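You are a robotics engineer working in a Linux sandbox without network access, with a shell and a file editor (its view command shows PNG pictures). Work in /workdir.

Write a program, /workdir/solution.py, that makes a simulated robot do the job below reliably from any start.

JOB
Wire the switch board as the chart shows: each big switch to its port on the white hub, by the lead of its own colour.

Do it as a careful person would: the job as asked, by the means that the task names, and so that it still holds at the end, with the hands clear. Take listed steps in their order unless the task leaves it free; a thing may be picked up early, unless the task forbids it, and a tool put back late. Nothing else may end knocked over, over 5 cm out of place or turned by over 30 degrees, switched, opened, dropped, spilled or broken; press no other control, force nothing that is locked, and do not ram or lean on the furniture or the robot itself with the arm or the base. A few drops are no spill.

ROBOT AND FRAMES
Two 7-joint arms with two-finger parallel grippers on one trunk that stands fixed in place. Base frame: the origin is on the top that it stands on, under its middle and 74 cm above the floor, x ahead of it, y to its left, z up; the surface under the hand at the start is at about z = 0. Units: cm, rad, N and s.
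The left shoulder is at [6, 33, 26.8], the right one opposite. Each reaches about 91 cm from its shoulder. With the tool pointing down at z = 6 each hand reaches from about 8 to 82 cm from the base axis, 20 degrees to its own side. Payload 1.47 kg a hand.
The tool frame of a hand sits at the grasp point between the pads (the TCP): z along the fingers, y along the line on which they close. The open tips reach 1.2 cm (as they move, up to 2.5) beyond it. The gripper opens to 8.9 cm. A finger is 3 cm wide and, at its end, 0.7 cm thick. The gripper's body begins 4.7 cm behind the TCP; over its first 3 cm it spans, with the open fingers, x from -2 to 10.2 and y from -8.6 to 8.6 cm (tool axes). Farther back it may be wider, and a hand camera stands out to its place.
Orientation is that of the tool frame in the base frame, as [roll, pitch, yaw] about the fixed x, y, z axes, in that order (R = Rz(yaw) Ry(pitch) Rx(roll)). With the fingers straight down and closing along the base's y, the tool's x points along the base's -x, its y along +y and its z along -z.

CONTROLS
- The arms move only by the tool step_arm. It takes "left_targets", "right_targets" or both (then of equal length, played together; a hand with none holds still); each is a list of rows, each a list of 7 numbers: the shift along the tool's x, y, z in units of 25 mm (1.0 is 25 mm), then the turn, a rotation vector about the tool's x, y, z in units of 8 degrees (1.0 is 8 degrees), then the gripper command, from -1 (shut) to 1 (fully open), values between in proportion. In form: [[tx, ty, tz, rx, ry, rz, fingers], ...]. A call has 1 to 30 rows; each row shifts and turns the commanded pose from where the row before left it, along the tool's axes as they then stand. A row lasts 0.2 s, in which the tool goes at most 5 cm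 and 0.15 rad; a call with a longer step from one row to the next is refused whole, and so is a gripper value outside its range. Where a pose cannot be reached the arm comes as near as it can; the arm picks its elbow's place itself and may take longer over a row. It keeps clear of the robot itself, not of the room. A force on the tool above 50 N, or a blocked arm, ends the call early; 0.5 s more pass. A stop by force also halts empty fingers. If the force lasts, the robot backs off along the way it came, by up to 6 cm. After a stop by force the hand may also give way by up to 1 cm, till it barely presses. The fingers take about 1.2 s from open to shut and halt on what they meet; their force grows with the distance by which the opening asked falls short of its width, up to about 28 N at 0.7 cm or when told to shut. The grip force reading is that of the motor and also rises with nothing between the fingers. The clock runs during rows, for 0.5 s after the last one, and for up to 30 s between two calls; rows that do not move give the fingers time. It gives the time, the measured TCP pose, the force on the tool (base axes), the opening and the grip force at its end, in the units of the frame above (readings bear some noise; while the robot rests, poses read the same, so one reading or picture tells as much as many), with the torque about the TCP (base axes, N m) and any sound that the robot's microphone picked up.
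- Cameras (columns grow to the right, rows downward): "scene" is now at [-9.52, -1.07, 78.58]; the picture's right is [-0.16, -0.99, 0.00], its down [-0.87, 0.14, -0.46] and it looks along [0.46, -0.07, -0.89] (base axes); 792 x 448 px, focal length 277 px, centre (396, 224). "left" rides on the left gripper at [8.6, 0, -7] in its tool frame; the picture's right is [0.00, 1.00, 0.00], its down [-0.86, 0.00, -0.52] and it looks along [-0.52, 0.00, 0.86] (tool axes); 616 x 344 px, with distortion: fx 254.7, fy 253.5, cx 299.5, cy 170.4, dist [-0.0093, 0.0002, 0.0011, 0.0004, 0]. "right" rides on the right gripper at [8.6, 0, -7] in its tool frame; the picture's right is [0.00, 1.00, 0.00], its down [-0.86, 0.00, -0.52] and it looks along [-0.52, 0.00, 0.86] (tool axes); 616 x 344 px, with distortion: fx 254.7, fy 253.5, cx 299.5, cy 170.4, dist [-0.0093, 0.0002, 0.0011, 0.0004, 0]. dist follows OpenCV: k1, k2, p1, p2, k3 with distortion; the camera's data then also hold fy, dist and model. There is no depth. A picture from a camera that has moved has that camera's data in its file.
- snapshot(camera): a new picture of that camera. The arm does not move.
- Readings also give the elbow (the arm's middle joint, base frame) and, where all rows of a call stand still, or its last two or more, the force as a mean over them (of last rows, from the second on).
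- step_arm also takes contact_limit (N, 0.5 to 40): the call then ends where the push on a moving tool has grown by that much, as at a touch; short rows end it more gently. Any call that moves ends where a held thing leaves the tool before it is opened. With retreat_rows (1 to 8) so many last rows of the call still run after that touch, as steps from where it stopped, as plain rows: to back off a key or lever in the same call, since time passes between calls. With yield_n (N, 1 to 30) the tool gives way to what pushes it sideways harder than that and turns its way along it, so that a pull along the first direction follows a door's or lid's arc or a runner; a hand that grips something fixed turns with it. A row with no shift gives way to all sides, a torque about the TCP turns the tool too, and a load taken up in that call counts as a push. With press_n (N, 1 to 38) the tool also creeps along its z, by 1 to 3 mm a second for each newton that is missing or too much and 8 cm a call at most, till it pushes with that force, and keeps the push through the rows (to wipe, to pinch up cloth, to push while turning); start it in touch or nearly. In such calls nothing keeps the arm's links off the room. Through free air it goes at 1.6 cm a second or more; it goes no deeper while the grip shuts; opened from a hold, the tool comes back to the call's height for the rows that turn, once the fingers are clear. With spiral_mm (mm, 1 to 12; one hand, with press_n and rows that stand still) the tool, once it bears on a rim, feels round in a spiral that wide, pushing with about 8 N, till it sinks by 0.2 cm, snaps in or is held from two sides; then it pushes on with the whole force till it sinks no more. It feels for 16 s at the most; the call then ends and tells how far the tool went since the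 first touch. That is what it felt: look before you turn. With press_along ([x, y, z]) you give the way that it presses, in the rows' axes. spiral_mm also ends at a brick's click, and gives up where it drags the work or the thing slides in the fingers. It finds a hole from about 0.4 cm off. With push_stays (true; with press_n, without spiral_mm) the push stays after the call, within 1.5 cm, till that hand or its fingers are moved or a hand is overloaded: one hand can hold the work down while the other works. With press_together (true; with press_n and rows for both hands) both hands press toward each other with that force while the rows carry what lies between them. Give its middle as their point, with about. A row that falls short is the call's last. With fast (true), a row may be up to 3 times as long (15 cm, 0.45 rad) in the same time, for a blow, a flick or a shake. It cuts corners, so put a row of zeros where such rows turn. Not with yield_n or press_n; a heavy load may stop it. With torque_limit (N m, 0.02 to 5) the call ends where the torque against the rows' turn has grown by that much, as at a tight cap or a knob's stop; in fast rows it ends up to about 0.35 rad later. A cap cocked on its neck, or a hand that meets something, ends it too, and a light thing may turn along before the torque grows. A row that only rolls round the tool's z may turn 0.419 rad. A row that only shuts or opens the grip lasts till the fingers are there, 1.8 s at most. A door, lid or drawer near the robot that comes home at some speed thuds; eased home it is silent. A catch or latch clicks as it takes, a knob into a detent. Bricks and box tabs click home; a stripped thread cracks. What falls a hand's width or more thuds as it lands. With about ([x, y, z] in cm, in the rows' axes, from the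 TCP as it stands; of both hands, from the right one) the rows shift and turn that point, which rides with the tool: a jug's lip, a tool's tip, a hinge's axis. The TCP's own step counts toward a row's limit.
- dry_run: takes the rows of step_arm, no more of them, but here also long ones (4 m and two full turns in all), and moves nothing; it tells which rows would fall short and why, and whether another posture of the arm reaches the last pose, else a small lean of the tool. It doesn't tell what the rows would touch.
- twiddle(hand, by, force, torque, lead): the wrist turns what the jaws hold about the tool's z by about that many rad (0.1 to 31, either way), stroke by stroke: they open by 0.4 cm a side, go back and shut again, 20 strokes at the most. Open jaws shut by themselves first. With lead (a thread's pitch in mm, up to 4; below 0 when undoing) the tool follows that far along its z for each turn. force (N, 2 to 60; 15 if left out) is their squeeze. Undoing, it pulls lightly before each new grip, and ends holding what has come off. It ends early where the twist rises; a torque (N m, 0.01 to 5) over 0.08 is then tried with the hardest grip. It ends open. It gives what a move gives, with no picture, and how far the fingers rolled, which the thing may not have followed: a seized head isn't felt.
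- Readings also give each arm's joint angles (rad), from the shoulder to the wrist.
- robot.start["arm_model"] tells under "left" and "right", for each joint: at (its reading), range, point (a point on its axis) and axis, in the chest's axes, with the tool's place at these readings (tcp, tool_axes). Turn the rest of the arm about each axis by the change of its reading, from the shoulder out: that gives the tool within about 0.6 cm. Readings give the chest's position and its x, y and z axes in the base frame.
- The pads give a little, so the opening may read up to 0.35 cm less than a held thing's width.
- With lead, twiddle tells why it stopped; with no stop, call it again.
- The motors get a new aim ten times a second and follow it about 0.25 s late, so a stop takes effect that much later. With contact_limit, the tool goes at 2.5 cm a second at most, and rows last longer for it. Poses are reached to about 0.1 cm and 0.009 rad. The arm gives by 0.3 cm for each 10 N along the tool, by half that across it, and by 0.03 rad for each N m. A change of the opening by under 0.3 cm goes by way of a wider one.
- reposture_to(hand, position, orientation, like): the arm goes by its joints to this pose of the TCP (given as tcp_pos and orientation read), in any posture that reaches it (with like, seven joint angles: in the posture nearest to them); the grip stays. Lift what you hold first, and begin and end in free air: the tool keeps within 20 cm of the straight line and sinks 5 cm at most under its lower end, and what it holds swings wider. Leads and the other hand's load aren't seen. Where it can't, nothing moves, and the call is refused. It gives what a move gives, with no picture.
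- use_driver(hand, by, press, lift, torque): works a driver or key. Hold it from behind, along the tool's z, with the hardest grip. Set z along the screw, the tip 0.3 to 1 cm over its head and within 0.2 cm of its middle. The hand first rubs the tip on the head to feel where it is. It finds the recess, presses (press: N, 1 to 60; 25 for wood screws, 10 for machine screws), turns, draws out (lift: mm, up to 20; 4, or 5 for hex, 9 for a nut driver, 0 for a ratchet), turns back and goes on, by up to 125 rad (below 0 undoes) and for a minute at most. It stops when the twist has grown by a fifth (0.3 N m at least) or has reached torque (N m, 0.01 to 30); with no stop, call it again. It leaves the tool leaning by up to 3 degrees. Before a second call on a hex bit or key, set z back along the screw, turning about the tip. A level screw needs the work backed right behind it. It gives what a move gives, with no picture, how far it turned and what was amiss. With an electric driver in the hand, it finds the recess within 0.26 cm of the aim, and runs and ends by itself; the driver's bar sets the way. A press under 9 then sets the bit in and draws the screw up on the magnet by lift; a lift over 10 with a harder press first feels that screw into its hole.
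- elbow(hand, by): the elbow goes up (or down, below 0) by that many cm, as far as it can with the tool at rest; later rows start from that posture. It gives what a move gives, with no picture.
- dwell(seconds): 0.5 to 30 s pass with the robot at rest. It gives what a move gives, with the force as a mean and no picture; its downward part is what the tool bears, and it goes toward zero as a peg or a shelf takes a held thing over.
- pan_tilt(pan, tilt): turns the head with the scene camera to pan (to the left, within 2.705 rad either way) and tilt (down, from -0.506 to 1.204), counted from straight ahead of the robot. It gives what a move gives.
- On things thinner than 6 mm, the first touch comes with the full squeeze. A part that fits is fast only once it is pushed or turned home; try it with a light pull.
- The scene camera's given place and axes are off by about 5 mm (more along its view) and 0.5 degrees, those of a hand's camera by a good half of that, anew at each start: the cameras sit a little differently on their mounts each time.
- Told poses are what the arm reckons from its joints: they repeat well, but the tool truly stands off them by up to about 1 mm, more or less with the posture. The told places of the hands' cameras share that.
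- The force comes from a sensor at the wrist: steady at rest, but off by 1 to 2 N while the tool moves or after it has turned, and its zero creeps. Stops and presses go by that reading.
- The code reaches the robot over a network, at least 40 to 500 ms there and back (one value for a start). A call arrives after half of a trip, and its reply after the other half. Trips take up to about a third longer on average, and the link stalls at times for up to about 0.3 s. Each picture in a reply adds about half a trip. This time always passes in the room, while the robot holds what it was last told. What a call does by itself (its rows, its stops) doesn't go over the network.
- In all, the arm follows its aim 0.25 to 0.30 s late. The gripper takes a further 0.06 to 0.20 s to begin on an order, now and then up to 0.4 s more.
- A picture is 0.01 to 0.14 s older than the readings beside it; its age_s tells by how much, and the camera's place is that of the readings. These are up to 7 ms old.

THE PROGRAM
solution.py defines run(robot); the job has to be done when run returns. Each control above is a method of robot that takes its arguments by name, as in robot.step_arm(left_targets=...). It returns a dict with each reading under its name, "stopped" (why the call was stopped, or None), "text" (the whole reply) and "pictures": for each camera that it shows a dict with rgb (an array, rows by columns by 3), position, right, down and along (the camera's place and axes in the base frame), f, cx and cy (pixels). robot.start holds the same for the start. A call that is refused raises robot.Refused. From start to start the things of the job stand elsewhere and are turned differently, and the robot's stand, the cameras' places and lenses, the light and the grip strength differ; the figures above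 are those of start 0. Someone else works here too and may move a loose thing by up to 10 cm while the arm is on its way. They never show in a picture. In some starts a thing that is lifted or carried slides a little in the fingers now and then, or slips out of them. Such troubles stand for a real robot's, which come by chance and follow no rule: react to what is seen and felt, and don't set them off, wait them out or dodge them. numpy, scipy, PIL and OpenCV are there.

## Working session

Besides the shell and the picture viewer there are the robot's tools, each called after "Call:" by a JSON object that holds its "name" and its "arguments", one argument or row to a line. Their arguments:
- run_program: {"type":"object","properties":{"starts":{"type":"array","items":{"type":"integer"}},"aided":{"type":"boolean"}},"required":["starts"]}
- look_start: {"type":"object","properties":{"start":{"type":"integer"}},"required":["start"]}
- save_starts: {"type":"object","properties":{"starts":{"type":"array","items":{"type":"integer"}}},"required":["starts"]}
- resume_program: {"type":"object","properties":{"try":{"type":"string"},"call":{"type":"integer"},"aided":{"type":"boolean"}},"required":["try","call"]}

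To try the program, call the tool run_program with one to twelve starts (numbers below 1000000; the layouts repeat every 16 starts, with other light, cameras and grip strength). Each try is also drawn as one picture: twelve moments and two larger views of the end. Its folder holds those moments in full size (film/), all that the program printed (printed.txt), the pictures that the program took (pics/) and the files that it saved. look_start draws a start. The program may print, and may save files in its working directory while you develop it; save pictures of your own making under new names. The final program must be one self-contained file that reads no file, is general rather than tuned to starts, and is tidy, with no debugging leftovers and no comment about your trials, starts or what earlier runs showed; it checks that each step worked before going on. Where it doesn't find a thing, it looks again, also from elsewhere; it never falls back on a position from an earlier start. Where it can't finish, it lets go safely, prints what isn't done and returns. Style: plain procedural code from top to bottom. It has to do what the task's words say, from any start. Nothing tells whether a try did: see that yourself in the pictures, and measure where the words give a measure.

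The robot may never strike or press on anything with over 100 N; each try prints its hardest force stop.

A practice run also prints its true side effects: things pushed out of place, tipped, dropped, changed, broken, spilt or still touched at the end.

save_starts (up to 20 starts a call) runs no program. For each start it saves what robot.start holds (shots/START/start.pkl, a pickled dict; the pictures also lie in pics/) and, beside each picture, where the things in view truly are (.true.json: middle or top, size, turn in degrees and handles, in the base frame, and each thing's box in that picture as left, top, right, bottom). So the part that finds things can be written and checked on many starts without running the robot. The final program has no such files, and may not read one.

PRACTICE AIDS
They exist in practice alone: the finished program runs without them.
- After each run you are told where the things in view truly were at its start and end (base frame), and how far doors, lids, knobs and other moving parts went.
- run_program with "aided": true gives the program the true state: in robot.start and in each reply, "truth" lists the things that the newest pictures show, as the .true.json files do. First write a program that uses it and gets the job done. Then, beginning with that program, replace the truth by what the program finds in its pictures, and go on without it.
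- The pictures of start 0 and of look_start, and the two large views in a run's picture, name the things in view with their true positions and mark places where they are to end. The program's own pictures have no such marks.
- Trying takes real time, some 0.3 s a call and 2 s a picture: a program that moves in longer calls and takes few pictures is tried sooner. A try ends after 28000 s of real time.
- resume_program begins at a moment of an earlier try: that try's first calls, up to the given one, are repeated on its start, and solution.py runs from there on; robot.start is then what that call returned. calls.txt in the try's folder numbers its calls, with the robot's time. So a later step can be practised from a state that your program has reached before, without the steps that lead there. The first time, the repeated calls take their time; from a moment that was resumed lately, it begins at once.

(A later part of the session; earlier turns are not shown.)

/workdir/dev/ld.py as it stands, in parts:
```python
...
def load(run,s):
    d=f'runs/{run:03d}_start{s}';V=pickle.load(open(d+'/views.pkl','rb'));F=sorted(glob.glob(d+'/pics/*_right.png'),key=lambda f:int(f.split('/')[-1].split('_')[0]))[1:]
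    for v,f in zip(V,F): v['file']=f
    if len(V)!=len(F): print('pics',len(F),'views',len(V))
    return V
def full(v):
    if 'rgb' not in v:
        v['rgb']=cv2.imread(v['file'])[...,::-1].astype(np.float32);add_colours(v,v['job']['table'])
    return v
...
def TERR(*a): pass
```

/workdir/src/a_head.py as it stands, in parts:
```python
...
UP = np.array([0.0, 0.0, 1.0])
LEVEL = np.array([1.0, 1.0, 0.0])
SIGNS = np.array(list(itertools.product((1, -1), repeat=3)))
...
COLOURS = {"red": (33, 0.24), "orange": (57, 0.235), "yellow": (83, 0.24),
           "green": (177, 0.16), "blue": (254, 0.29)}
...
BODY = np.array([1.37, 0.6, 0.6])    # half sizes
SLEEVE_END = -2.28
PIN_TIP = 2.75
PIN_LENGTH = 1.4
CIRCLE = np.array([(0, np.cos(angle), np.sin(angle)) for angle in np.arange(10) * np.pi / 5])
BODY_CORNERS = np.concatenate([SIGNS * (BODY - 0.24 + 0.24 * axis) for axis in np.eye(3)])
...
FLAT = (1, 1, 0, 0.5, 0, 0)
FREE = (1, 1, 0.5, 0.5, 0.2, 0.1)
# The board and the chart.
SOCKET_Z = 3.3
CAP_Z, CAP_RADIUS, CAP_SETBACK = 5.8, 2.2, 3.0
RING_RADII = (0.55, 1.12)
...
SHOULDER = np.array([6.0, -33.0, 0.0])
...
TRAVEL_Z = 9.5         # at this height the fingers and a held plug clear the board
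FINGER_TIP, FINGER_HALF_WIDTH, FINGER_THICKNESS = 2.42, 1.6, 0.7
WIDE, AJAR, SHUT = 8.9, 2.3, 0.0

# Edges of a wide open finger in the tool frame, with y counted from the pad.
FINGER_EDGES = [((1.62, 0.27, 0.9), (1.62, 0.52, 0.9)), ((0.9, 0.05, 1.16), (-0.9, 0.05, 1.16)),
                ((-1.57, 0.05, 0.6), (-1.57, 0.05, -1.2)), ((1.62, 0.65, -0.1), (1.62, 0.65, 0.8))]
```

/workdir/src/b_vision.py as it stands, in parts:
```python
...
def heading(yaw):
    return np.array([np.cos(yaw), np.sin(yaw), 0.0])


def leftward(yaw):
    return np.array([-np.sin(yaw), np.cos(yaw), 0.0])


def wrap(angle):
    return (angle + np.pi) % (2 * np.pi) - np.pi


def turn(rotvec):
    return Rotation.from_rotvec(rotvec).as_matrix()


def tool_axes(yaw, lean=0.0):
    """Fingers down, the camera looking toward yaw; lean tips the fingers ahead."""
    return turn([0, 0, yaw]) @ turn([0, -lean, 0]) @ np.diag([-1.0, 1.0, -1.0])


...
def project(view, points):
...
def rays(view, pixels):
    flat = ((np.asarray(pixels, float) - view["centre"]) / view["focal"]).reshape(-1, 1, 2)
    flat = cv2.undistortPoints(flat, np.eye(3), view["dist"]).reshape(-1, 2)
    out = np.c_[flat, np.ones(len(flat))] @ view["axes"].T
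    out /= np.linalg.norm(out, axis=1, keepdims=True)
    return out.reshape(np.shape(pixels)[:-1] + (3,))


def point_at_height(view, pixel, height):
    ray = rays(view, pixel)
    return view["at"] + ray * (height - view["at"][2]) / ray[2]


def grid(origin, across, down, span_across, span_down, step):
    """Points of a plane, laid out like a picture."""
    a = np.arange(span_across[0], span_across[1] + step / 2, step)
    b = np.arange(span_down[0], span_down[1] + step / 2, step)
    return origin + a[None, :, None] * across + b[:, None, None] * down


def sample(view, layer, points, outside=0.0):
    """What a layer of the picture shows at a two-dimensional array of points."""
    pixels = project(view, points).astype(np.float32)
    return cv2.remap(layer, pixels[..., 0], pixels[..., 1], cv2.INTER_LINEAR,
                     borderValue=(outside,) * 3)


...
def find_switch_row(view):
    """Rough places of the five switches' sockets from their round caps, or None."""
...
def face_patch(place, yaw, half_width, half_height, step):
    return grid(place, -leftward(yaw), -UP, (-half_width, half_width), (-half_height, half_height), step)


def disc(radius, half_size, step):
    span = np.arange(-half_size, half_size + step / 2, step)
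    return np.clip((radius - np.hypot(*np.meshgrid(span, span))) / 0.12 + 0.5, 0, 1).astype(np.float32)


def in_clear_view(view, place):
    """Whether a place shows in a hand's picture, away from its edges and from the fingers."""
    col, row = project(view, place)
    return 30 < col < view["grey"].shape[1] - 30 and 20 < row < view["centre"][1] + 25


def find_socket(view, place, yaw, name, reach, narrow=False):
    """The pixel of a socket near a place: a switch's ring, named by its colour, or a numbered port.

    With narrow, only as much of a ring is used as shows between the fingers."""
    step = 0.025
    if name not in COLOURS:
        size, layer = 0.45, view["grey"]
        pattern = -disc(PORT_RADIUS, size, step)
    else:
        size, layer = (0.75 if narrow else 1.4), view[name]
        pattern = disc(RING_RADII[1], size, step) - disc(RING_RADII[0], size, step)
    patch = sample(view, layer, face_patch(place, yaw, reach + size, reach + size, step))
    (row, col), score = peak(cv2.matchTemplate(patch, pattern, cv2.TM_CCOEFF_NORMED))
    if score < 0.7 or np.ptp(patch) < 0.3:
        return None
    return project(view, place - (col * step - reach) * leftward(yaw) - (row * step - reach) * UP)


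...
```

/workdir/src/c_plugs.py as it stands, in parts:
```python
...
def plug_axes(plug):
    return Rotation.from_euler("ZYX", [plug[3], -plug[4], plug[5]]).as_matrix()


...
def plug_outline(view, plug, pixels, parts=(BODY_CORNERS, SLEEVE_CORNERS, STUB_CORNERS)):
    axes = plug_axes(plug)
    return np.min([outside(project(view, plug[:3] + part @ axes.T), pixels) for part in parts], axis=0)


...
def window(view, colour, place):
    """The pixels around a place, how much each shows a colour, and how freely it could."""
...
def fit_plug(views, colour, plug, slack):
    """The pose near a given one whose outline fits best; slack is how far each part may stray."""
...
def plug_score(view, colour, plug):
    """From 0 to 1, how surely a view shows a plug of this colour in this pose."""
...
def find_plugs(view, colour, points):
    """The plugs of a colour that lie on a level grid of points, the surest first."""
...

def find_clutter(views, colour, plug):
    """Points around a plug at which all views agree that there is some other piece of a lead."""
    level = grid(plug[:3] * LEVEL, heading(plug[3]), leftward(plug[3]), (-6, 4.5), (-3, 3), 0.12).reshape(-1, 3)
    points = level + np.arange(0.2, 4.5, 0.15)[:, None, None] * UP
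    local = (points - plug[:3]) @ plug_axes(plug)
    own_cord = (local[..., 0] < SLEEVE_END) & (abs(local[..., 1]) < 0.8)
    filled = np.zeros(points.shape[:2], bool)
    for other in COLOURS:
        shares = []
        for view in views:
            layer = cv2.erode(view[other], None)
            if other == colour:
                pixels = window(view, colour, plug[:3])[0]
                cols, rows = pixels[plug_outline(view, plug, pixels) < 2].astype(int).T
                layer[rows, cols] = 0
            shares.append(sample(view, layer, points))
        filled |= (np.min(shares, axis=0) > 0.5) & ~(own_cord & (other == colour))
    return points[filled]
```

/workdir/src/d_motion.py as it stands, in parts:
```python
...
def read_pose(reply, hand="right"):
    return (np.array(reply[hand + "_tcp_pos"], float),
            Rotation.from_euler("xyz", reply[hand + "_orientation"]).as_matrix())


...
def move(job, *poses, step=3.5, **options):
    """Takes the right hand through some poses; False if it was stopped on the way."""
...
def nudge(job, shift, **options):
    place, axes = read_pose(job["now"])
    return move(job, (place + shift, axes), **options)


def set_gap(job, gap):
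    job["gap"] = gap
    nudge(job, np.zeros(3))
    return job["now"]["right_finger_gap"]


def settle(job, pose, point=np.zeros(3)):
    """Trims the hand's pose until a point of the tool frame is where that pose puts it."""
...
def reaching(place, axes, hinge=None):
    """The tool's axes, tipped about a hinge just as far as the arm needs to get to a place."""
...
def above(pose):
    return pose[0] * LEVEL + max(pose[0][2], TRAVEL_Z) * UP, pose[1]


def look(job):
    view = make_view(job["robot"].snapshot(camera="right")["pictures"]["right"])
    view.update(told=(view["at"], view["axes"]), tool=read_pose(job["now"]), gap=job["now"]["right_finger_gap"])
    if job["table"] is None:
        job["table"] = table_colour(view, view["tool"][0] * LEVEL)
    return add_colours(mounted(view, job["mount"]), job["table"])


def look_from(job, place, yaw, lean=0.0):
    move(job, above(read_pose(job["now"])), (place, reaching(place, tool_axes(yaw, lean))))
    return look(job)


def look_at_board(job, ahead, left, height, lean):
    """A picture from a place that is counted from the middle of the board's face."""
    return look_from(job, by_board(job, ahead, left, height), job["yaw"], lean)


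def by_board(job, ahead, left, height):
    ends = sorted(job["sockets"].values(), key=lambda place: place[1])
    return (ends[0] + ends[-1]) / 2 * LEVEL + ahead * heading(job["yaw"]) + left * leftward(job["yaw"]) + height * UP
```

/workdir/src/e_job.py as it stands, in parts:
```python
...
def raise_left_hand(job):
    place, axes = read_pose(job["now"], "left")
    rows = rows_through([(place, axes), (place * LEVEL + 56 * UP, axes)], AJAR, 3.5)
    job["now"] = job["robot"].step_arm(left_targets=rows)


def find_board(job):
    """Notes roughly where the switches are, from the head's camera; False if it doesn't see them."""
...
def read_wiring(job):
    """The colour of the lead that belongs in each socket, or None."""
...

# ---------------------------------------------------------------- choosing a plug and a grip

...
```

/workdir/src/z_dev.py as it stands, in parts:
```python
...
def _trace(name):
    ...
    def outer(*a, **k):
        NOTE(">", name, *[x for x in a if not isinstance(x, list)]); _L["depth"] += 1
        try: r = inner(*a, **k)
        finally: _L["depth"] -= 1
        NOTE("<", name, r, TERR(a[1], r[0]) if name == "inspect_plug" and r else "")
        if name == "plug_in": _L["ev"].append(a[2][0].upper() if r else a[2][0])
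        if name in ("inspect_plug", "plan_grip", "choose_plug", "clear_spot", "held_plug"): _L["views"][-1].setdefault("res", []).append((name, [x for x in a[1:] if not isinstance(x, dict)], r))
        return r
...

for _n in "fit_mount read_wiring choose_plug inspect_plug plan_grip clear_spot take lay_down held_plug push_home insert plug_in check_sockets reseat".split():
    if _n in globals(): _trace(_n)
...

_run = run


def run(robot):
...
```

View /workdir/v/a.png

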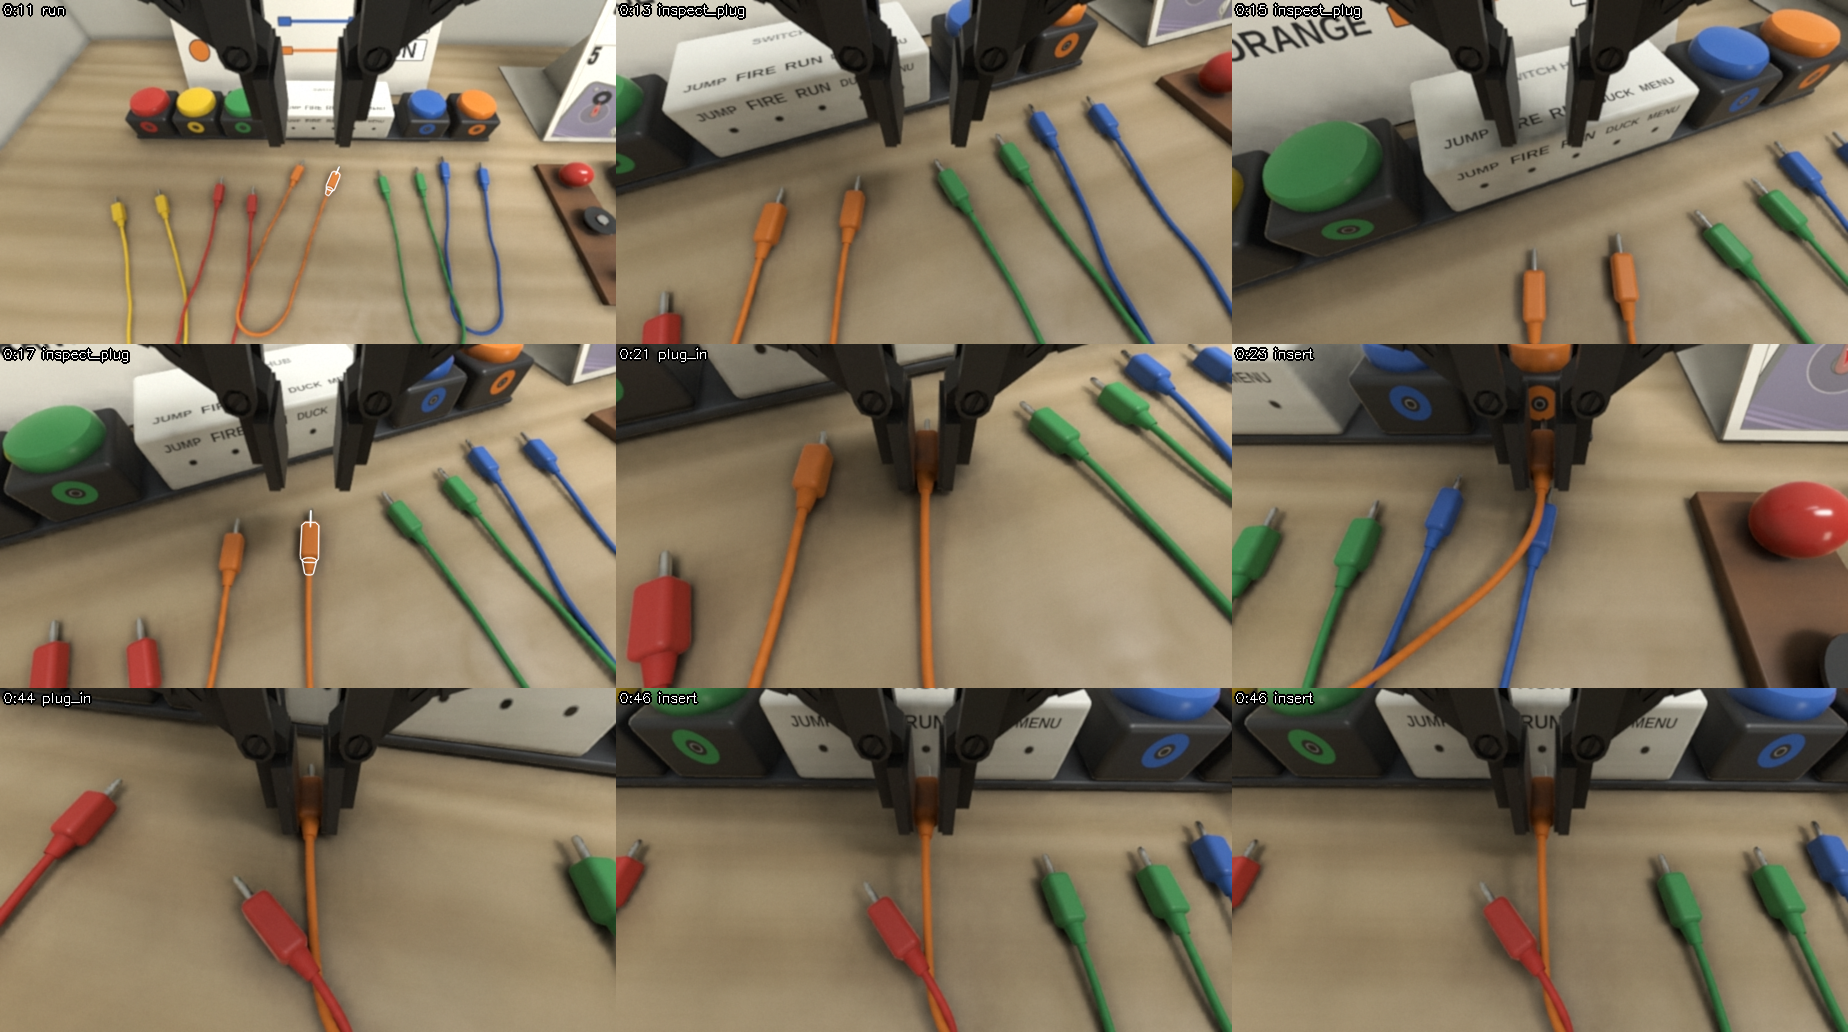

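```bash
cd /workdir && cp -r src src_006 && python3 - <<'E'
import re
def sub(path, old, new):
    s=open(path).read(); assert s.count(old)==1,(path,old,s.count(old)); open(path,'w').write(s.replace(old,new))
# ---- head
sub('src/a_head.py','SOCKET_Z = 3.3\n','SOCKET_Z, BOARD_TOP = 3.3, 6.2\n')
sub('src/a_head.py','WIDE, AJAR, SHUT = 8.9, 2.3, 0.0\n','''WIDE, AJAR, SHUT = 8.9, 2.3, 0.0
FINGER_CORNERS = SIGNS * [FINGER_HALF_WIDTH, AJAR / 2 + FINGER_THICKNESS, FINGER_TIP]
HAND_CORNERS = SIGNS * [6.1, 4.0, 1.5] + [4.1, 0, -6.2]
''')
s=open('src/a_head.py').read()
s+='''
# Places from which the hand looks for plugs: ahead and left of the board's middle, height, lean.
LOOKOUTS = [(-15, -3, 25, 0), (-10, -16, 18, 0), (-10, 14, 18, 0), (-5, 2, 16, 0), (-17, -3, 25, -0.4)]
ATTEMPTS = 40
'''
open('src/a_head.py','w').write(s)
# ---- vision
sub('src/b_vision.py','''def disc(radius''','''def caps_in_place(view, sockets, yaw):
    """False if a hand's view shows that the switches' caps are not behind these sockets."""
    shown = []
    for colour in COLOURS:
        cap = sockets[colour] + CAP_SETBACK * heading(yaw) + (CAP_Z - SOCKET_Z) * UP
        rim = cap + 0.75 * CAP_RADIUS * CIRCLE[:, ::-1]
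        shown += [share > 0.3 for point, share in zip(rim, sample(view, view[colour], rim[None])[0])
                  if in_clear_view(view, point, 3)]
    return len(shown) < 6 or np.mean(shown) > 0.75


def disc(radius''')
sub('src/b_vision.py','''def in_clear_view(view, place):
    """Whether a place shows in a hand's picture, away from its edges and from the fingers."""
    col, row = project(view, place)
    return 30 < col < view["grey"].shape[1] - 30 and 20 < row < view["centre"][1] + 25
''','''def in_clear_view(view, place, margin=25):
    """Whether a place shows in a hand's picture, some pixels away from its edges and from the fingers."""
    pixel = project(view, place)
    across, down = pixel - view["centre"]
    hidden = down > 50 - margin and abs(across) < 20 + 13 * view["gap"] + 0.6 * down + 6 * margin
    return not hidden and (pixel > margin).all() and (pixel + margin < view["grey"].shape[::-1]).all()
''')
sub('src/b_vision.py','''        size, layer = (0.75 if narrow else 1.4), view[name]
        pattern = disc(RING_RADII[1], size, step) - disc(RING_RADII[0], size, step)
    patch = sample(view, layer, face_patch(place, yaw, reach + size, reach + size, step))
''','''        size, layer = 1.4, view[name]
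        pattern = disc(RING_RADII[1], size, step) - disc(RING_RADII[0], size, step)
    patch = sample(view, layer, face_patch(place, yaw, reach + size, reach + size, step))
    if narrow and name in COLOURS:
        side = round((size - BODY[1]) / step)
        patch, pattern = patch[:, side:-side], pattern[:, side:-side]
''')
# ---- plugs
s=open('src/c_plugs.py').read()
s=s[:s.index('def find_clutter')]+'''def find_clutter(views, colour, plug):
    """Points around a plug at which the views agree that there is some other piece of a lead,
    and for each whether that piece is thicker than a cord."""
    level = grid(plug[:3] * LEVEL, heading(plug[3]), leftward(plug[3]), (-9, 9), (-8, 8), 0.15)
    points = level.reshape(-1, 3) + np.arange(0.2, 4.5, 0.2)[:, None, None] * UP
    along, across, _ = np.moveaxis((points - plug[:3]) @ plug_axes(plug), 2, 0)
    own_cord = (along < SLEEVE_END) & (abs(across) < 0.3 - 0.25 * along)
    shown, hidden = dict.fromkeys(COLOURS, 0), 0
    for view in views:
        layers = {name: cv2.erode(view[name], None) for name in COLOURS}
        pixels = window(view, colour, plug[:3])[0]
        cols, rows = pixels[plug_outline(view, plug, pixels) < 2].astype(int).T
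        layers[colour][rows, cols] = 0
        pixels = project(view, points).astype(np.float32)
        hidden += cv2.remap(view["fingers"], pixels, None, cv2.INTER_NEAREST, borderValue=1)
        for name, layer in layers.items():
            shown[name] += 1 * (cv2.remap(layer, pixels, None, cv2.INTER_LINEAR) > 0.4)
    filled, solid = False, False
    for name, count in shown.items():
        piece = (count >= 2) & (count + hidden >= len(views)) & ~(own_cord & (name == colour))
        filled |= piece
        solid |= ndimage.binary_opening(piece.reshape(-1, *level.shape[:2]), np.ones((2, 5, 5))).reshape(piece.shape)
    return points[filled], solid[filled]
'''
open('src/c_plugs.py','w').write(s)
# ---- motion
sub('src/d_motion.py','''def look(job):''','''def travel(job, pose):
    """Takes the hand over a pose at travel height, turning it the way round that the wrist allows."""
    poses = [above(read_pose(job["now"])), above(pose)]
    yaws = [wrap(np.arctan2(-axes[1, 0], -axes[0, 0]) + 1.2) - 1.2 for _, axes in poses]
    if np.ptp(yaws) > 2:
        middle = (poses[0][0] + poses[1][0]) / 2
        poses.insert(1, (middle, reaching(middle, tool_axes(np.mean(yaws)))))
    return move(job, *poses)


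def look(job):''')
sub('src/d_motion.py','''    move(job, above(read_pose(job["now"])), (place, reaching(place, tool_axes(yaw, lean))))
''','''    travel(job, (place, reaching(place, tool_axes(yaw, lean))))
''')
s=open('src/d_motion.py').read()
s+='''

def past_face(job, points):
    """How far points lie beyond the board's face; below 0 is in front of it."""
    return (points - by_board(job, 0, 0, 0)) @ heading(job["yaw"])
'''
open('src/d_motion.py','w').write(s)
s=open('src/e_job.py').read()
s=s[:s.index('# ---------------------------------------------------------------- choosing a plug')]
s+='''def shift_sockets(job, seen):
    """Moves all the sockets' places as one, so that some of them come to where they were seen."""
    old, new = np.array([job["sockets"][name] for name in seen]), np.array(list(seen.values()))
    spokes = old - old.mean(axis=0)
    angle = np.cross(spokes, new - new.mean(axis=0))[:, 2].sum() / (np.sum(spokes ** 2) + 10)
    job["sockets"] = {name: new.mean(axis=0) + turn(angle * UP) @ (place - old.mean(axis=0))
                      for name, place in job["sockets"].items()}
    job["yaw"] += angle


def follow_board(job):
    """Finds the board anew: by its caps if they have moved, then by its outermost empty sockets."""
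    for left in (-3, 7, -13):
        view = look_at_board(job, -15, left, 25, 0.4)
        if caps_in_place(view, job["sockets"], job["yaw"]):
            break
        row = find_switch_row(view)
        if row is not None:
            shift_sockets(job, row)
            break
    empty = open_sockets(job, *COLOURS)
    seen = {}
    for name in empty[:1] + empty[1:][-1:]:
        place = job["sockets"][name]
        view = look_from(job, place - 3 * heading(job["yaw"]) + 8 * UP, job["yaw"], 0.5)
        pixel = find_socket(view, place, job["yaw"], name, 1.2)
        if pixel is not None:
            seen[name] = point_at_height(view, pixel, SOCKET_Z)
    if seen:
        shift_sockets(job, seen)


# ---------------------------------------------------------------- choosing a plug and a grip

def open_sockets(job, *colours):
    """The sockets that still lack the leads of some colours, from left to right."""
    names = [name for name, wanted in job["wiring"].items() if wanted in colours and name not in job["seated"]]
    return sorted(names, key=lambda name: -job["sockets"][name][1])


def loose_plugs(job, view, colour, points):
    """The plugs of a colour that a view shows on a level grid of points, without those that are plugged in."""
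    seated = [seated_plug(job, name) for name in job["seated"] if job["wiring"][name] == colour]
    return [plug for plug in find_plugs(view, colour, points) if past_face(job, plug[:3]) < -0.5
            and all(plug_outline(view, other, project(view, plug[None, :3]))[0] > 1 for other in seated)]


def seated_plug(job, name):
    return np.r_[job["sockets"][name] - (PIN_TIP - PIN_LENGTH) * heading(job["yaw"]), job["yaw"], 0, 0]


def rate_lead(job, colour, plugs):
    """The cost of working on a lead now, which of its loose plugs to take, and the socket for that plug.

    A begun lead is finished first. Short ways come before long ones, as they drag less across the
    other leads, but no plug is carried past its own lead's other end."""
    names = open_sockets(job, colour)
    cost = 60 * len(names) + 50 * (len(names) - len(plugs)) + 25 * job["setbacks"][colour]
    plugs = sorted(plugs, key=lambda plug: -plug[1])
    if len(plugs) < len(names):
        names.sort(key=lambda name: abs(job["sockets"][name][1] - plugs[0][1]))
    ways = [abs(job["sockets"][name][1] - plug[1]) for name, plug in zip(names, plugs)]
    first = int(np.argmin(ways))
    if len(plugs) == 2 and (job["sockets"][names[first]][1] - plugs[1 - first][1]) * (1 - 2 * first) < 3:
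        first = 1 - first
    first = (first + job["setbacks"][colour] // 2) % len(plugs)
    return cost + sum(ways), colour, plugs[first], names[first]


def choose_plug(job):
    """Looks over the table. Gives the colour, the pose and the socket of the plug to take next, or None."""
    choices, unseen = [], {colour for colour in COLOURS if open_sockets(job, colour)}
    for lookout in np.roll(LOOKOUTS, -(sum(job["setbacks"].values()) // 2), axis=0):
        view = look_at_board(job, *lookout)
        if not caps_in_place(view, job["sockets"], job["yaw"]):
            follow_board(job)
        points = grid(by_board(job, 0, 0, BODY[2]), leftward(job["yaw"]), heading(job["yaw"]), (-45, 45), (-42, 0), 0.1)
        for colour in sorted(unseen):
            count = len(open_sockets(job, colour))
            plugs = loose_plugs(job, view, colour, points)[:count]
            if plugs:
                choices.append(rate_lead(job, colour, plugs))
            if len(plugs) == count:
                unseen.remove(colour)
        if not unseen:
            break
    return min(choices, key=lambda choice: choice[0])[1:] if choices else None


def hand_yaw(plug):
    """The hand's yaw over a plug: the plug's own, or the opposite where the wrist can't turn so far."""
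    outward = plug[:3] - SHOULDER
    yaw = wrap(plug[3])
    if yaw > np.arctan2(outward[1], outward[0]) - 0.1:
        return yaw - np.pi
    return yaw + np.pi if yaw < -2.9 else yaw


def inspect_plug(job, colour, plug):
    """Looks at a plug from both sides and from behind. Gives its pose and the clutter around it, or None."""
    yaw = hand_yaw(plug)
    views = [look_from(job, plug[:3] * LEVEL + ahead * heading(yaw) + left * leftward(yaw) + height * UP, yaw)
             for ahead, left, height in ((0, -6, 13), (5, 6, 13), (0, 0, TRAVEL_Z))]
    near = grid(plug[:3], leftward(0), heading(0), (-4, 4), (-4, 4), 0.1)
    for view in views[::-1]:
        found = loose_plugs(job, view, colour, near)
        if not found:
            continue
        flat = min(found, key=lambda other: np.linalg.norm(other[:3] - plug[:3]))
        raised = [np.r_[point_at_height(view, project(view, flat[:3]), height), flat[3:]]
                  for height in np.arange(BODY[2], 4, 0.5)]
        start = max(raised, key=lambda other: sum(plug_score(each, colour, other) for each in views))
        fitted = fit_plug(views, colour, start, FREE)
        if fitted[2] < BODY[2] + 0.15 and abs(fitted[4]) < 0.07:
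            fitted = fit_plug(views, colour, np.r_[fitted[:2], BODY[2], fitted[3], 0, 0], FLAT)
        if np.median([plug_score(each, colour, fitted) for each in views]) > 0.65:
            return fitted, find_clutter(views, colour, fitted)
    return None


def grip_pose(plug, along, clearance):
    """The hand's pose with the fingers around a point of a plug's axis and their tips off the table."""
    point = plug[:3] + along * plug_axes(plug)[:, 0]
    axes = reaching(point, turn(-np.clip(plug[4], 0, 0.3) * leftward(plug[3])) @ tool_axes(hand_yaw(plug)))
    lowest = (FINGER_CORNERS @ axes[2]).min()
    depth = max(FINGER_TIP - 0.45, (clearance - point[2] - lowest) / -axes[2, 2])
    return point - depth * axes[:, 2], axes


def plan_grip(job, plug, clutter, setbacks):
    """Where along a plug the fingers have room, its body if they can, and the hand's pose there."""
    points, solid = clutter
    wanted = -3.0 if setbacks % 3 == 2 else -0.5
    grips = []
    for along in (-0.5, -1.0, 0.5, 1.5, -2.0, -3.0, -4.0, -5.0):
        pose = grip_pose(plug, along, 0.2)
        beside = (abs((points - pose[0]) @ pose[1]) < FINGER_CORNERS[0] + 0.15).all(axis=1)
        if beside.any() and along > SLEEVE_END:
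            pose = grip_pose(plug, along, 0.48)
        corners = pose[0] + np.r_[FINGER_CORNERS, HAND_CORNERS] @ pose[1].T
        cramped = np.minimum(past_face(job, corners) + 1.0, BOARD_TOP + 0.6 - corners[:, 2]).max()
        grips.append((np.sum(beside & solid) + 1000 * max(cramped, 0) + 10 * abs(along - wanted), along, pose))
    return min(grips, key=lambda grip: grip[0])[1:]


def open_side(job, plug, along, clutter, least, setbacks):
    """The shortest level shift, of some least length, that brings a gripped plug out from under all cords."""
    shifts = grid(np.zeros(3), heading(plug[3]), leftward(plug[3]), (-6, 6), (-6, 6), 0.5).reshape(-1, 3)
    raised = clutter[0][clutter[0][:, 2] > plug[2] + 0.35]
    x, y, _ = np.moveaxis((raised - plug[:3] - shifts[:, None]) @ turn(plug[3] * UP), 2, 0)
    covered = np.sum((x > min(along - 2, -3.2)) & (x < PIN_TIP + 0.4) & (abs(y) < 2), axis=1)
    lengths = np.linalg.norm(shifts, axis=1)
    cost = np.sqrt(np.maximum(covered - 4, 0)) + lengths + 3 * np.maximum(least - lengths, 0)
    cost += 0.4 * shifts @ heading(job["yaw"] + 2.1 * (setbacks // 2))
    cost += 2 * np.maximum(past_face(job, plug[:3] + shifts) - max(past_face(job, plug[:3]), -8), 0)
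    return shifts[np.argmin(cost)]


# ---------------------------------------------------------------- handling a plug
# A hold is the middle and the direction of the gripped plug, both in the tool frame.

def take(job, pose, aside):
    """Shuts the fingers at a pose; False if they can't get there. With a shift aside, they come
    down there and then brush over the plug, which pushes cords off it."""
    over = pose[0] + (2 * BODY[2] - 0.05) * UP
    if aside.any():
        job["gap"] = 0.3
    travel(job, (over + aside, pose[1]))
    if aside.any():
        if not move(job, (over + aside, pose[1]), (over, pose[1]), step=0.5, contact_limit=5):
            return False
        set_gap(job, AJAR)
    if not (move(job, pose, step=0.5, contact_limit=5) and settle(job, pose, FINGER_TIP * UP)):
        return False
    return set_gap(job, SHUT) > 0.1


def let_go(job):
    """Opens the fingers and lifts them. Where a cord holds them back, they wriggle free."""
    set_gap(job, AJAR)
    for twist in (0, -0.5, 0.5):
        place, axes = read_pose(job["now"])
        clear = place - 1.5 * axes[:, 2], turn(twist * UP) @ axes
        if move(job, clear, above(clear), step=0.5, contact_limit=5):
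            return


def plug_slide(view, colour, hold):
    """How far ahead of its hold a view shows the plug between the fingers; None if it isn't there."""
    place, axes = view["tool"]
    along = axes @ hold[1]
    angles = Rotation.from_matrix(np.c_[along, axes[:, 1], np.cross(along, axes[:, 1])]).as_euler("ZYX")
    plug = np.r_[place + axes @ hold[0], angles * [1, -1, 1]]
    fitted = fit_plug([view], colour, plug, (1, 1, 0, 0, 0, 0))
    pixels, own, _ = window(view, colour, fitted[:3])
    shown = np.mean(own[plug_outline(view, fitted, pixels, [BODY_CORNERS]) < 0] > 0.2)
    NOTE('held', shown, view["gap"], plug, TERR(colour, plug))
    return (fitted[:3] - plug[:3]) @ along if shown > 0.45 and view["gap"] > 2 * BODY[1] - 0.15 else None


def push_home(job, socket, tip):
    """Pushes the held plug, whose tip is at a point of the tool frame, into a socket until it snaps."""
    ahead = heading(job["yaw"])

    def depth():
        place, axes = read_pose(job["now"])
        return (place + axes @ tip - socket) @ ahead

    heard = len(job["heard"])
    nudge(job, (0.8 - depth()) * ahead, step=0.2, contact_limit=8)
    if depth() < 0.3:
        pose = read_pose(job["now"])
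        move(job, pose, pose, press_n=9, spiral_mm=5, press_along=(ahead @ pose[1]).tolist())
    for _ in range(2):
        if depth() > 0.3 and "snap" not in job["heard"][heard:]:
            nudge(job, (PIN_LENGTH + 0.5 - depth()) * ahead, step=0.15, contact_limit=16)
    nudge(job, 0.04 * np.dot(job["now"]["right_wrist_force"], ahead) * ahead)
    return "snap" in job["heard"][heard:]


def insert(job, name, hold):
    """Carries the held plug to its socket and plugs it in; False if it is not in."""
    colour, socket, ahead = job["wiring"][name], job["sockets"][name], heading(job["yaw"])
    tip = hold[0] + PIN_TIP * hold[1]
    upright = tool_axes(job["yaw"] - np.pi * (hold[1][0] > 0))
    axes = reaching(socket - 2 * ahead, turn(-np.arcsin(hold[1][2]) * leftward(job["yaw"])) @ upright, ahead)
    before = socket - 1.5 * ahead - axes @ tip, axes
    lifted = above(read_pose(job["now"]))
    if not (move(job, lifted, contact_limit=5) and travel(job, (lifted[0], reaching(lifted[0], upright)))
            and move(job, above(before), contact_limit=6)
            and caps_in_place(look(job), job["sockets"], job["yaw"]) and move(job, before, contact_limit=5)):
        return False
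    view = look(job)
    slide = plug_slide(view, colour, hold)
    if slide is None or abs(slide) > 0.35:
        return False
    pixel = find_socket(view, socket, job["yaw"], name, 0.4, narrow=True) if hold[1][0] < 0 else None
    if pixel is not None:
        ray = rays(view, pixel)
        error = view["at"] + ray * ((socket - view["at"]) @ ahead) / (ray @ ahead) - socket
        NOTE('socket error', error)
        socket = socket + error * [1, 1, 0.5]
    before = socket - 0.6 * ahead - axes @ tip, axes
    if move(job, before, step=0.5, contact_limit=6) and settle(job, before, tip) and push_home(job, socket, tip):
        return True
    move(job, (before[0] - ahead, axes), step=0.4)
    job["missed"] = True
    return False


def plug_in(job, colour, plug, name):
    """One try at a plug: it is plugged in if it can be taken by its body, else laid in the open."""
    seen = inspect_plug(job, colour, plug)
    if seen is None:
        return False
    plug, clutter = seen
    setbacks = job["setbacks"][colour]
    along, pose = plan_grip(job, plug, clutter, setbacks)
    direction = plug_axes(plug)[:, 0] @ pose[1] * [1, 0, 1]
    usable = -BODY[0] < along < 0 and -0.1 < direction[2] < 0.3
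    aside = open_side(job, plug, along, clutter, 0 if usable and not setbacks else 2.5, setbacks)
    slide = None
    if take(job, pose, aside) and usable and job["now"]["right_finger_gap"] < (1.75 if setbacks else 1.35):
        place, axes = read_pose(job["now"])
        hold = (plug[:3] - place) @ axes * [1, 0, 1], direction / np.linalg.norm(direction)
        slide = plug_slide(look(job), colour, hold)
    resting = (pose[0] + aside) * LEVEL + (job["now"]["right_tcp_pos"][2] + 0.2) * UP, pose[1]
    move(job, resting, step=0.5, contact_limit=6)
    done = slide is not None and abs(slide) < 0.8 and insert(job, name, (hold[0] + slide * hold[1], hold[1]))
    if not done and slide is not None and job["now"]["right_finger_gap"] > 0.1:
        travel(job, resting)
        move(job, resting, step=0.5, contact_limit=4)
    let_go(job)
    return done


def check_plugs(job):
    """Looks at all the plugs that were put in. One that has crept out is pushed home again, and
    the socket of one that is gone counts as empty."""
    for name in sorted(job["seated"], key=lambda name: -job["sockets"][name][1]):
        colour, plug = job["wiring"][name], seated_plug(job, name)
        view = look_from(job, plug[:3] + 4 * heading(job["yaw"]) + 8 * UP, job["yaw"])
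        fitted = fit_plug([view], colour, plug, (1, 0.1, 0, 0, 0, 0.5))
        NOTE('check', name, fitted - plug, plug_score(view, colour, fitted))


# ---------------------------------------------------------------- the job

def wire_board(job):
    for _ in range(ATTEMPTS):
        choice = choose_plug(job)
        if choice is None:
            return
        colour, plug, name = choice
        job["missed"] = False
        if plug_in(job, colour, plug, name):
            job["seated"].add(name)
            job["setbacks"][colour] = 0
        else:
            job["setbacks"][colour] += 1
        if job["missed"]:
            follow_board(job)
        if not open_sockets(job, *COLOURS):
            check_plugs(job)
        if not open_sockets(job, *COLOURS):
            return


def run(robot):
    job = {"robot": robot, "now": robot.start, "gap": WIDE, "heard": "", "table": None, "mount": np.zeros(6),
           "seated": set(), "setbacks": dict.fromkeys(COLOURS, 0)}
    raise_left_hand(job)
    if not find_board(job):
        print("Not done: the switch board was not found.")
        return
    job["wiring"] = read_wiring(job)
    if job["wiring"] is None:
        print("Not done: the chart or the hub's labels could not be read.")
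        return
    job["gap"] = AJAR
    wire_board(job)
    look_at_board(job, *LOOKOUTS[0])
    for name in open_sockets(job, *COLOURS):
        print(f"Not done: the {job['wiring'][name]} lead is not in", "its switch." if name in COLOURS else "the hub.")
'''
open('src/e_job.py','w').write(s)
sub('src/z_dev.py','"fit_mount read_wiring choose_plug inspect_plug plan_grip clear_spot take lay_down held_plug push_home insert plug_in check_sockets reseat"','"read_wiring choose_plug inspect_plug plan_grip open_side take plug_slide push_home insert plug_in check_plugs follow_board let_go"')
sub('src/z_dev.py','a[2][0].upper() if r else a[2][0]','a[1][0].upper() if r else a[1][0]')
sub('src/z_dev.py','"clear_spot", "held_plug")','"open_side", "plug_slide")')
sub('src/z_dev.py','_run = run\n','_run = run\nATTEMPTS = 20\n')
E
./mk.sh && cat > dev/t11.py <<'E'
exec(open('dev/ld.py').read())
NOTE=lambda *a: print(*a[:3],end=' ')
for s in (0,6):
    V=load(6,s)
    out=[]
    for i,v in enumerate(V[:60]):
        if v['tag'] in('measure_board',): continue
        full(v);J=v['job'];out.append(f"{v['n']}{'' if caps_in_place(v,J['sockets'],J['yaw']) else '!!'}")
        for n,a,r in v.get('res',[]):
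            if n=='held_plug': print(v['n'],a[0],plug_slide(v,a[0],a[1]))
            if n=='inspect_plug' and r:
                t=time.time();c=find_clutter([full(x) for x in V[i-2:i+1]],a[0],r[0]);al,p=plan_grip(J,r[0],c,0);print('   clutter',v['n'],len(c[0]),c[1].sum(),al,open_side(J,r[0],al,c,0,0),'%.2f'%(time.time()-t))
    print(*out)
E
python3 dev/t11.py | cut -c1-200
```

```text
1088 solution.py
   clutter 17 3173 1800 -0.5 [0. 0. 0.] 0.23
held 0.9069020866773676 1.2 21 orange -0.11626592129784619
held 0.9763651181744091 1.2 23 orange -0.04254327849012389
   clutter 39 2862 827 -0.5 [0. 0. 0.] 0.24
held 0.9745830023828436 1.2 44 orange -0.13817462012658388
held 0.9586709886547812 1.2 46 orange 0.019788757554783872
   clutter 60 2589 1299 -0.5 [0. 0. 0.] 0.19
held 0.9991869918699187 1.2 67 yellow -0.10745943326253786
held 0.9935379644588045 1.2 69 yellow -0.016270673315441842
   clutter 83 2017 999 -2.0 [0. 0. 0.] 0.19
   clutter 98 0 0 -0.5 [0. 0. 0.] 0.18
   clutter 116 0 0 -0.5 [0. 0. 0.] 0.18
   clutter 132 5173 3631 -0.5 [0. 0. 0.] 0.33
   clutter 147 7929 2593 -0.5 [0. 0. 0.] 0.28
held 0.8462783171521036 1.2 151 green -0.1092140562944725
held 0.7949552481692432 1.2 153 green 0.04654111737216992
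   clutter 170 5991 1454 -0.5 [0. 0. 0.] 0.27
held 0.797881010594947 1.2 174 green -0.0389370745822189
held 0.7139403706688154 1.2 176 green -0.030337049196288223
   clutter 188 4912 2054 -0.5 [0. 0. 0.] 0.22
held 0.7580772261623325 1.2 192 green -0.06045440800234635
held 0.770387965162312 1.2 194 green -0.07934623448173751
9 11 13 15 17 21 23 33 35 37 39 44 46 54 56 58 60 67 69 77 79 81 83 92 94 96 98 110 112 114 116 126 128 130 132 141 143 145 147 151 153 164 166 168 170 174 176 182 184 186 188 192 194 202 204 206 208
   clutter 17 3633 1804 -0.5 [0. 0. 0.] 0.20
held 0.9842395587076438 1.18 23 orange -0.02653533828286701
held 0.9779005524861878 1.18 25 orange -0.017105894491172936
   clutter 39 1397 379 -0.5 [0. 0. 0.] 0.19
held 0.9537979639780736 1.18 44 orange -0.0809715760225463
held 0.9873116574147502 1.18 46 orange -0.011902188460999273
   clutter 63 327 0 -0.5 [0. 0. 0.] 0.17
   clutter 81 2868 792 -0.5 [0. 0. 0.] 0.24
held 0.9322834645669291 1.18 86 green -0.03923514324852427
held 0.8389154704944178 1.18 88 green -0.01749122233749716
   clutter 102 3043 1087 -0.5 [-3.679 -0.984  0.   ] 0.34
   clutter 117 11085 8235 -0.5 [0. 0. 0.] 0.47
held 0.7358078602620087 1.18 122 green -0.7321743352892015
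   clutter 134 2882 626 -0.5 [0. 0. 0.] 0.19
held 0.7628205128205128 1.18 138 green -0.01809665103521933
held 0.927360774818402 1.18 140 green -0.006671547146636197
   clutter 154 2138 1082 -0.5 [0. 0. 0.] 0.17
held 0.8819390148553558 1.18 159 blue -0.03470838530335584
   clutter 171 1557 757 -0.5 [0. 0. 0.] 0.16
held 0.8527799530148786 1.18 176 blue -0.09633059612279204
held 0.7559055118110236 1.18 178 blue -0.05351569551151031
   clutter 190 770 0 -0.5 [0. 0. 0.] 0.24
   clutter 208 1345 672 -0.5 [-0.927  0.625  0.   ] 0.19
9 11 13 15 17 23 25 33 35 37 39 44 46 57 59 61 63 75 77 79 81 86 88 96 98 100 102 111 113 115 117 122 128 130 132 134 138 140 148 150 152 154 159 165 167 169 171 176 178 184 186 188 190 202 204 206 20
```

Call:
{"name": "run_program", "arguments": {
  "starts": [0,3,1,6],
  "aided": true
}}

```text
start 0: the program ran to its end; ended at 677 s after 338 calls; force stops 0; side effects: none; picture: runs/008_start0/film.png
truly, at the start (base frame, cm): yellow lead middle [24.0, 17.6, 0.3]; yellow plug middle [34.1, 25.5, 0.6], turned 121.0 degrees; yellow plug middle [35.3, 20.1, 0.6], turned 119.0 degrees; red lead middle [24.5, 10.5, 0.4]; red plug middle [37.2, 12.8, 0.6], turned 93.0 degrees; red plug middle [35.6, 8.0, 0.6], turned 95.0 degrees; orange lead middle [28.7, 3.3, 0.3]; orange plug middle [40.5, 2.1, 0.6], turned 70.0 degrees; orange plug middle [39.5, -3.2, 0.6], turned 68.0 degrees; green lead middle [27.2, -13.6, 0.4]; green plug middle [38.8, -10.2, 0.6], turned 97.0 degrees; green plug middle [39.4, -15.5, 0.6], turned 91.0 degrees; blue lead middle [29.2, -20.0, 0.3]; blue plug middle [41.4, -19.5, 0.6], turned 82.0 degrees; blue plug middle [40.5, -24.9, 0.6], turned 79.0 degrees; ball top middle [39.6, -36.5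, 2.7], turned 90.0 degrees
truly, at the end (base frame, cm): yellow lead middle [37.1, 5.4, 2.1]; yellow plug middle [45.7, -6.1, 3.3], turned 90.0 degrees; yellow plug middle [45.5, 17.4, 3.3], turned 91.0 degrees; red lead middle [35.5, 12.0, 1.4]; red plug middle [45.4, 24.4, 3.3], turned 91.0 degrees; red plug middle [45.7, -0.1, 3.3], turned 90.0 degrees; orange lead middle [37.1, -10.1, 1.6]; orange plug middle [45.5, -3.1, 3.3], turned 89.0 degrees; orange plug middle [45.9, -24.6, 3.3], turned 90.0 degrees; green lead middle [36.0, -1.7, 1.7]; green plug middle [45.6, 10.4, 3.3], turned 91.0 degrees; green plug middle [45.7, -9.1, 3.3], turned 91.0 degrees; blue lead middle [34.9, -7.4, 1.6]; blue plug middle [45.6, 2.9, 3.3], turned 91.0 degrees; blue plug middle [45.8, -17.1, 3.3], turned 90.0 degrees; switch board middle [50.8, -0.1, 3.1], turned -89.0 degrees
RROOGGBBYY t 676.3 cpu 36

start 3: the program ran to its end; ended at 960 s after 442 calls; force stops 0; side effects: none; picture: runs/008_start3/film.png
truly, at the start (base frame, cm): yellow lead middle [22.3, 24.1, 0.3]; yellow plug middle [33.1, 29.9, 0.6], turned 105.0 degrees; yellow plug middle [34.5, 24.5, 0.6], turned 105.0 degrees; red lead middle [23.4, 10.0, 0.3]; red plug middle [35.2, 13.4, 0.6], turned 94.0 degrees; red plug middle [35.5, 8.0, 0.6], turned 94.0 degrees; orange lead middle [22.6, -1.6, 0.3]; orange plug middle [34.6, 1.2, 0.6], turned 91.0 degrees; orange plug middle [34.6, -4.3, 0.6], turned 91.0 degrees; green lead middle [21.9, -10.0, 0.4]; green plug middle [34.3, -7.5, 0.6], turned 88.0 degrees; green plug middle [33.4, -12.9, 0.6], turned 84.0 degrees; blue lead middle [19.2, -16.9, 0.4]; blue plug middle [31.4, -18.3, 0.6], turned 72.0 degrees; blue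 plug middle [29.6, -23.4, 0.6], turned 70.0 degrees; wiring chart middle [59.3, 0.7, 14.0], turned -90.0 degrees
truly, at the end (base frame, cm): yellow lead middle [30.0, 7.1, 1.7]; yellow plug middle [40.5, 18.9, 3.3], turned 89.0 degrees; yellow plug middle [40.1, -4.5, 3.3], turned 89.0 degrees; red lead middle [30.6, 13.6, 1.4]; red plug middle [40.8, 26.0, 3.3], turned 89.0 degrees; red plug middle [40.2, 1.5, 3.3], turned 89.0 degrees; orange lead middle [30.1, -9.3, 1.7]; orange plug middle [40.0, -1.5, 3.3], turned 88.0 degrees; orange plug middle [39.6, -23.0, 3.3], turned 88.0 degrees; green lead middle [30.7, -0.5, 1.8]; green plug middle [40.5, 11.9, 3.3], turned 89.0 degrees; green plug middle [40.0, -7.5, 3.3], turned 89.0 degrees; blue lead middle [29.3, -6.1, 1.6]; blue plug middle [40.3, 4.5, 3.3], turned 89.0 degrees; blue plug middle [39.8, -15.5, 3.3], turned 89.0 degrees; switch board middle [45.3, 1.4, 3.1], turned -91.0 degrees
RROOGGBByyyyYY t 958.6 cpu 41

start 1: the program ran to its end; ended at 800 s after 408 calls; force stops 0; side effects: none; picture: runs/008_start1/film.png
truly, at the start (base frame, cm): yellow lead middle [11.1, 19.3, 0.3]; yellow plug middle [23.5, 23.7, 0.6], turned 106.0 degrees; yellow plug middle [22.2, 18.4, 0.6], turned 109.0 degrees; red lead middle [18.1, 12.9, 0.3]; red plug middle [29.9, 14.5, 0.6], turned 86.0 degrees; red plug middle [30.1, 9.2, 0.6], turned 87.0 degrees; orange lead middle [17.1, -2.0, 0.3]; orange plug middle [28.1, 3.4, 0.6], turned 103.0 degrees; orange plug middle [29.3, -1.9, 0.6], turned 103.0 degrees; green lead middle [18.6, -11.1, 0.6]; green plug middle [30.2, -9.2, 0.6], turned 92.0 degrees; green plug middle [30.4, -14.7, 0.6], turned 92.0 degrees; blue lead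 middle [6.8, -14.9, 0.3]; blue plug middle [18.0, -9.9, 0.6], turned 102.0 degrees; blue plug middle [19.1, -15.3, 0.6], turned 101.0 degrees; wiring chart middle [53.9, 1.0, 14.0], turned -90.0 degrees
truly, at the end (base frame, cm): yellow lead middle [25.6, 6.9, 1.6]; yellow plug middle [35.9, 18.5, 3.3], turned 90.0 degrees; yellow plug middle [35.9, -4.9, 3.3], turned 89.0 degrees; red lead middle [27.6, 10.4, 1.6]; red plug middle [35.9, 25.5, 3.3], turned 90.0 degrees; red plug middle [35.9, 1.0, 3.3], turned 90.0 degrees; orange lead middle [25.7, -11.1, 1.5]; orange plug middle [35.9, -2.0, 3.3], turned 90.0 degrees; orange plug middle [35.9, -23.5, 3.3], turned 90.0 degrees; green lead middle [24.9, 1.8, 1.8]; green plug middle [35.9, 11.5, 3.3], turned 90.0 degrees; green plug middle [35.9, -8.0, 3.3], turned 90.0 degrees; blue lead middle [25.7, -8.0, 1.3]; blue plug middle [35.9, 4.0, 3.3], turned 90.0 degrees; blue plug middle [35.8, -16.0, 3.3], turned 91.0 degrees; switch board middle [41.0, 1.0, 3.1], turned -90.0 degrees
BBRrrrYYROOGggggG t 799.7 cpu 59

start 6: the program ran to its end; ended at 1088 s after 601 calls; force stops 1, the hardest at 50 N; side effects: none; picture: runs/008_start6/film.png
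truly, at the start (base frame, cm): yellow lead middle [26.1, 26.6, 0.3]; yellow plug middle [35.3, 33.8, 0.6], turned 117.0 degrees; yellow plug middle [36.6, 32.9, 0.6], turned 129.0 degrees; red lead middle [20.4, 15.2, 0.5]; red plug middle [30.5, 21.0, 0.6], turned -64.0 degrees; red plug middle [32.3, 15.2, 0.6], turned -88.0 degrees; orange lead middle [27.0, 10.6, 0.3]; orange plug middle [39.3, 13.0, 0.6], turned 84.0 degrees; orange plug middle [38.3, 7.1, 0.6], turned 95.0 degrees; green lead middle [25.5, 2.0, 0.3]; green plug middle [37.5, 0.1, 0.6], turned 63.0 degrees; green plug middle [35.8, -4.9, 0.6], turned 67.0 degrees; blue lead middle [24.0, -16.1, 0.3]; blue plug middle [34.8, -10.3, 0.6], turned 105.0 degrees; blue plug middle [36.2, -15.6, 0.6], turned 105.0 degrees; switch board middle [49.9, 12.4, 3.1], turned -91.0 degrees
truly, at the end (base frame, cm): yellow lead middle [37.8, 17.9, 2.7]; yellow plug middle [45.0, 30.0, 3.3], turned 90.0 degrees; yellow plug middle [44.7, 6.5, 3.3], turned 89.0 degrees; red lead middle [36.9, 24.0, 2.5]; red plug middle [45.1, 37.0, 3.3], turned -91.0 degrees; red plug middle [44.8, 12.5, 3.3], turned 104.0 degrees; orange lead middle [34.8, 3.4, 1.7]; orange plug middle [39.4, 22.7, 0.8], turned 134.0 degrees; orange plug middle [44.5, -12.0, 3.3], turned 89.0 degrees; green lead middle [34.1, 12.8, 1.3]; green plug middle [44.9, 23.0, 3.3], turned 90.0 degrees; green plug middle [44.7, 3.5, 3.3], turned 89.0 degrees; blue lead middle [33.8, 5.6, 1.4]; blue plug middle [44.8, 15.5, 3.3], turned 90.0 degrees; blue plug middle [44.5, -4.5, 3.3], turned 89.0 degrees; switch board middle [49.9, 12.4, 3.1], turned -91.0 degrees
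Not done: the orange lead is not in the hub.
RROooooyGGBBooyoyYyY t 1087.2 cpu 79
```

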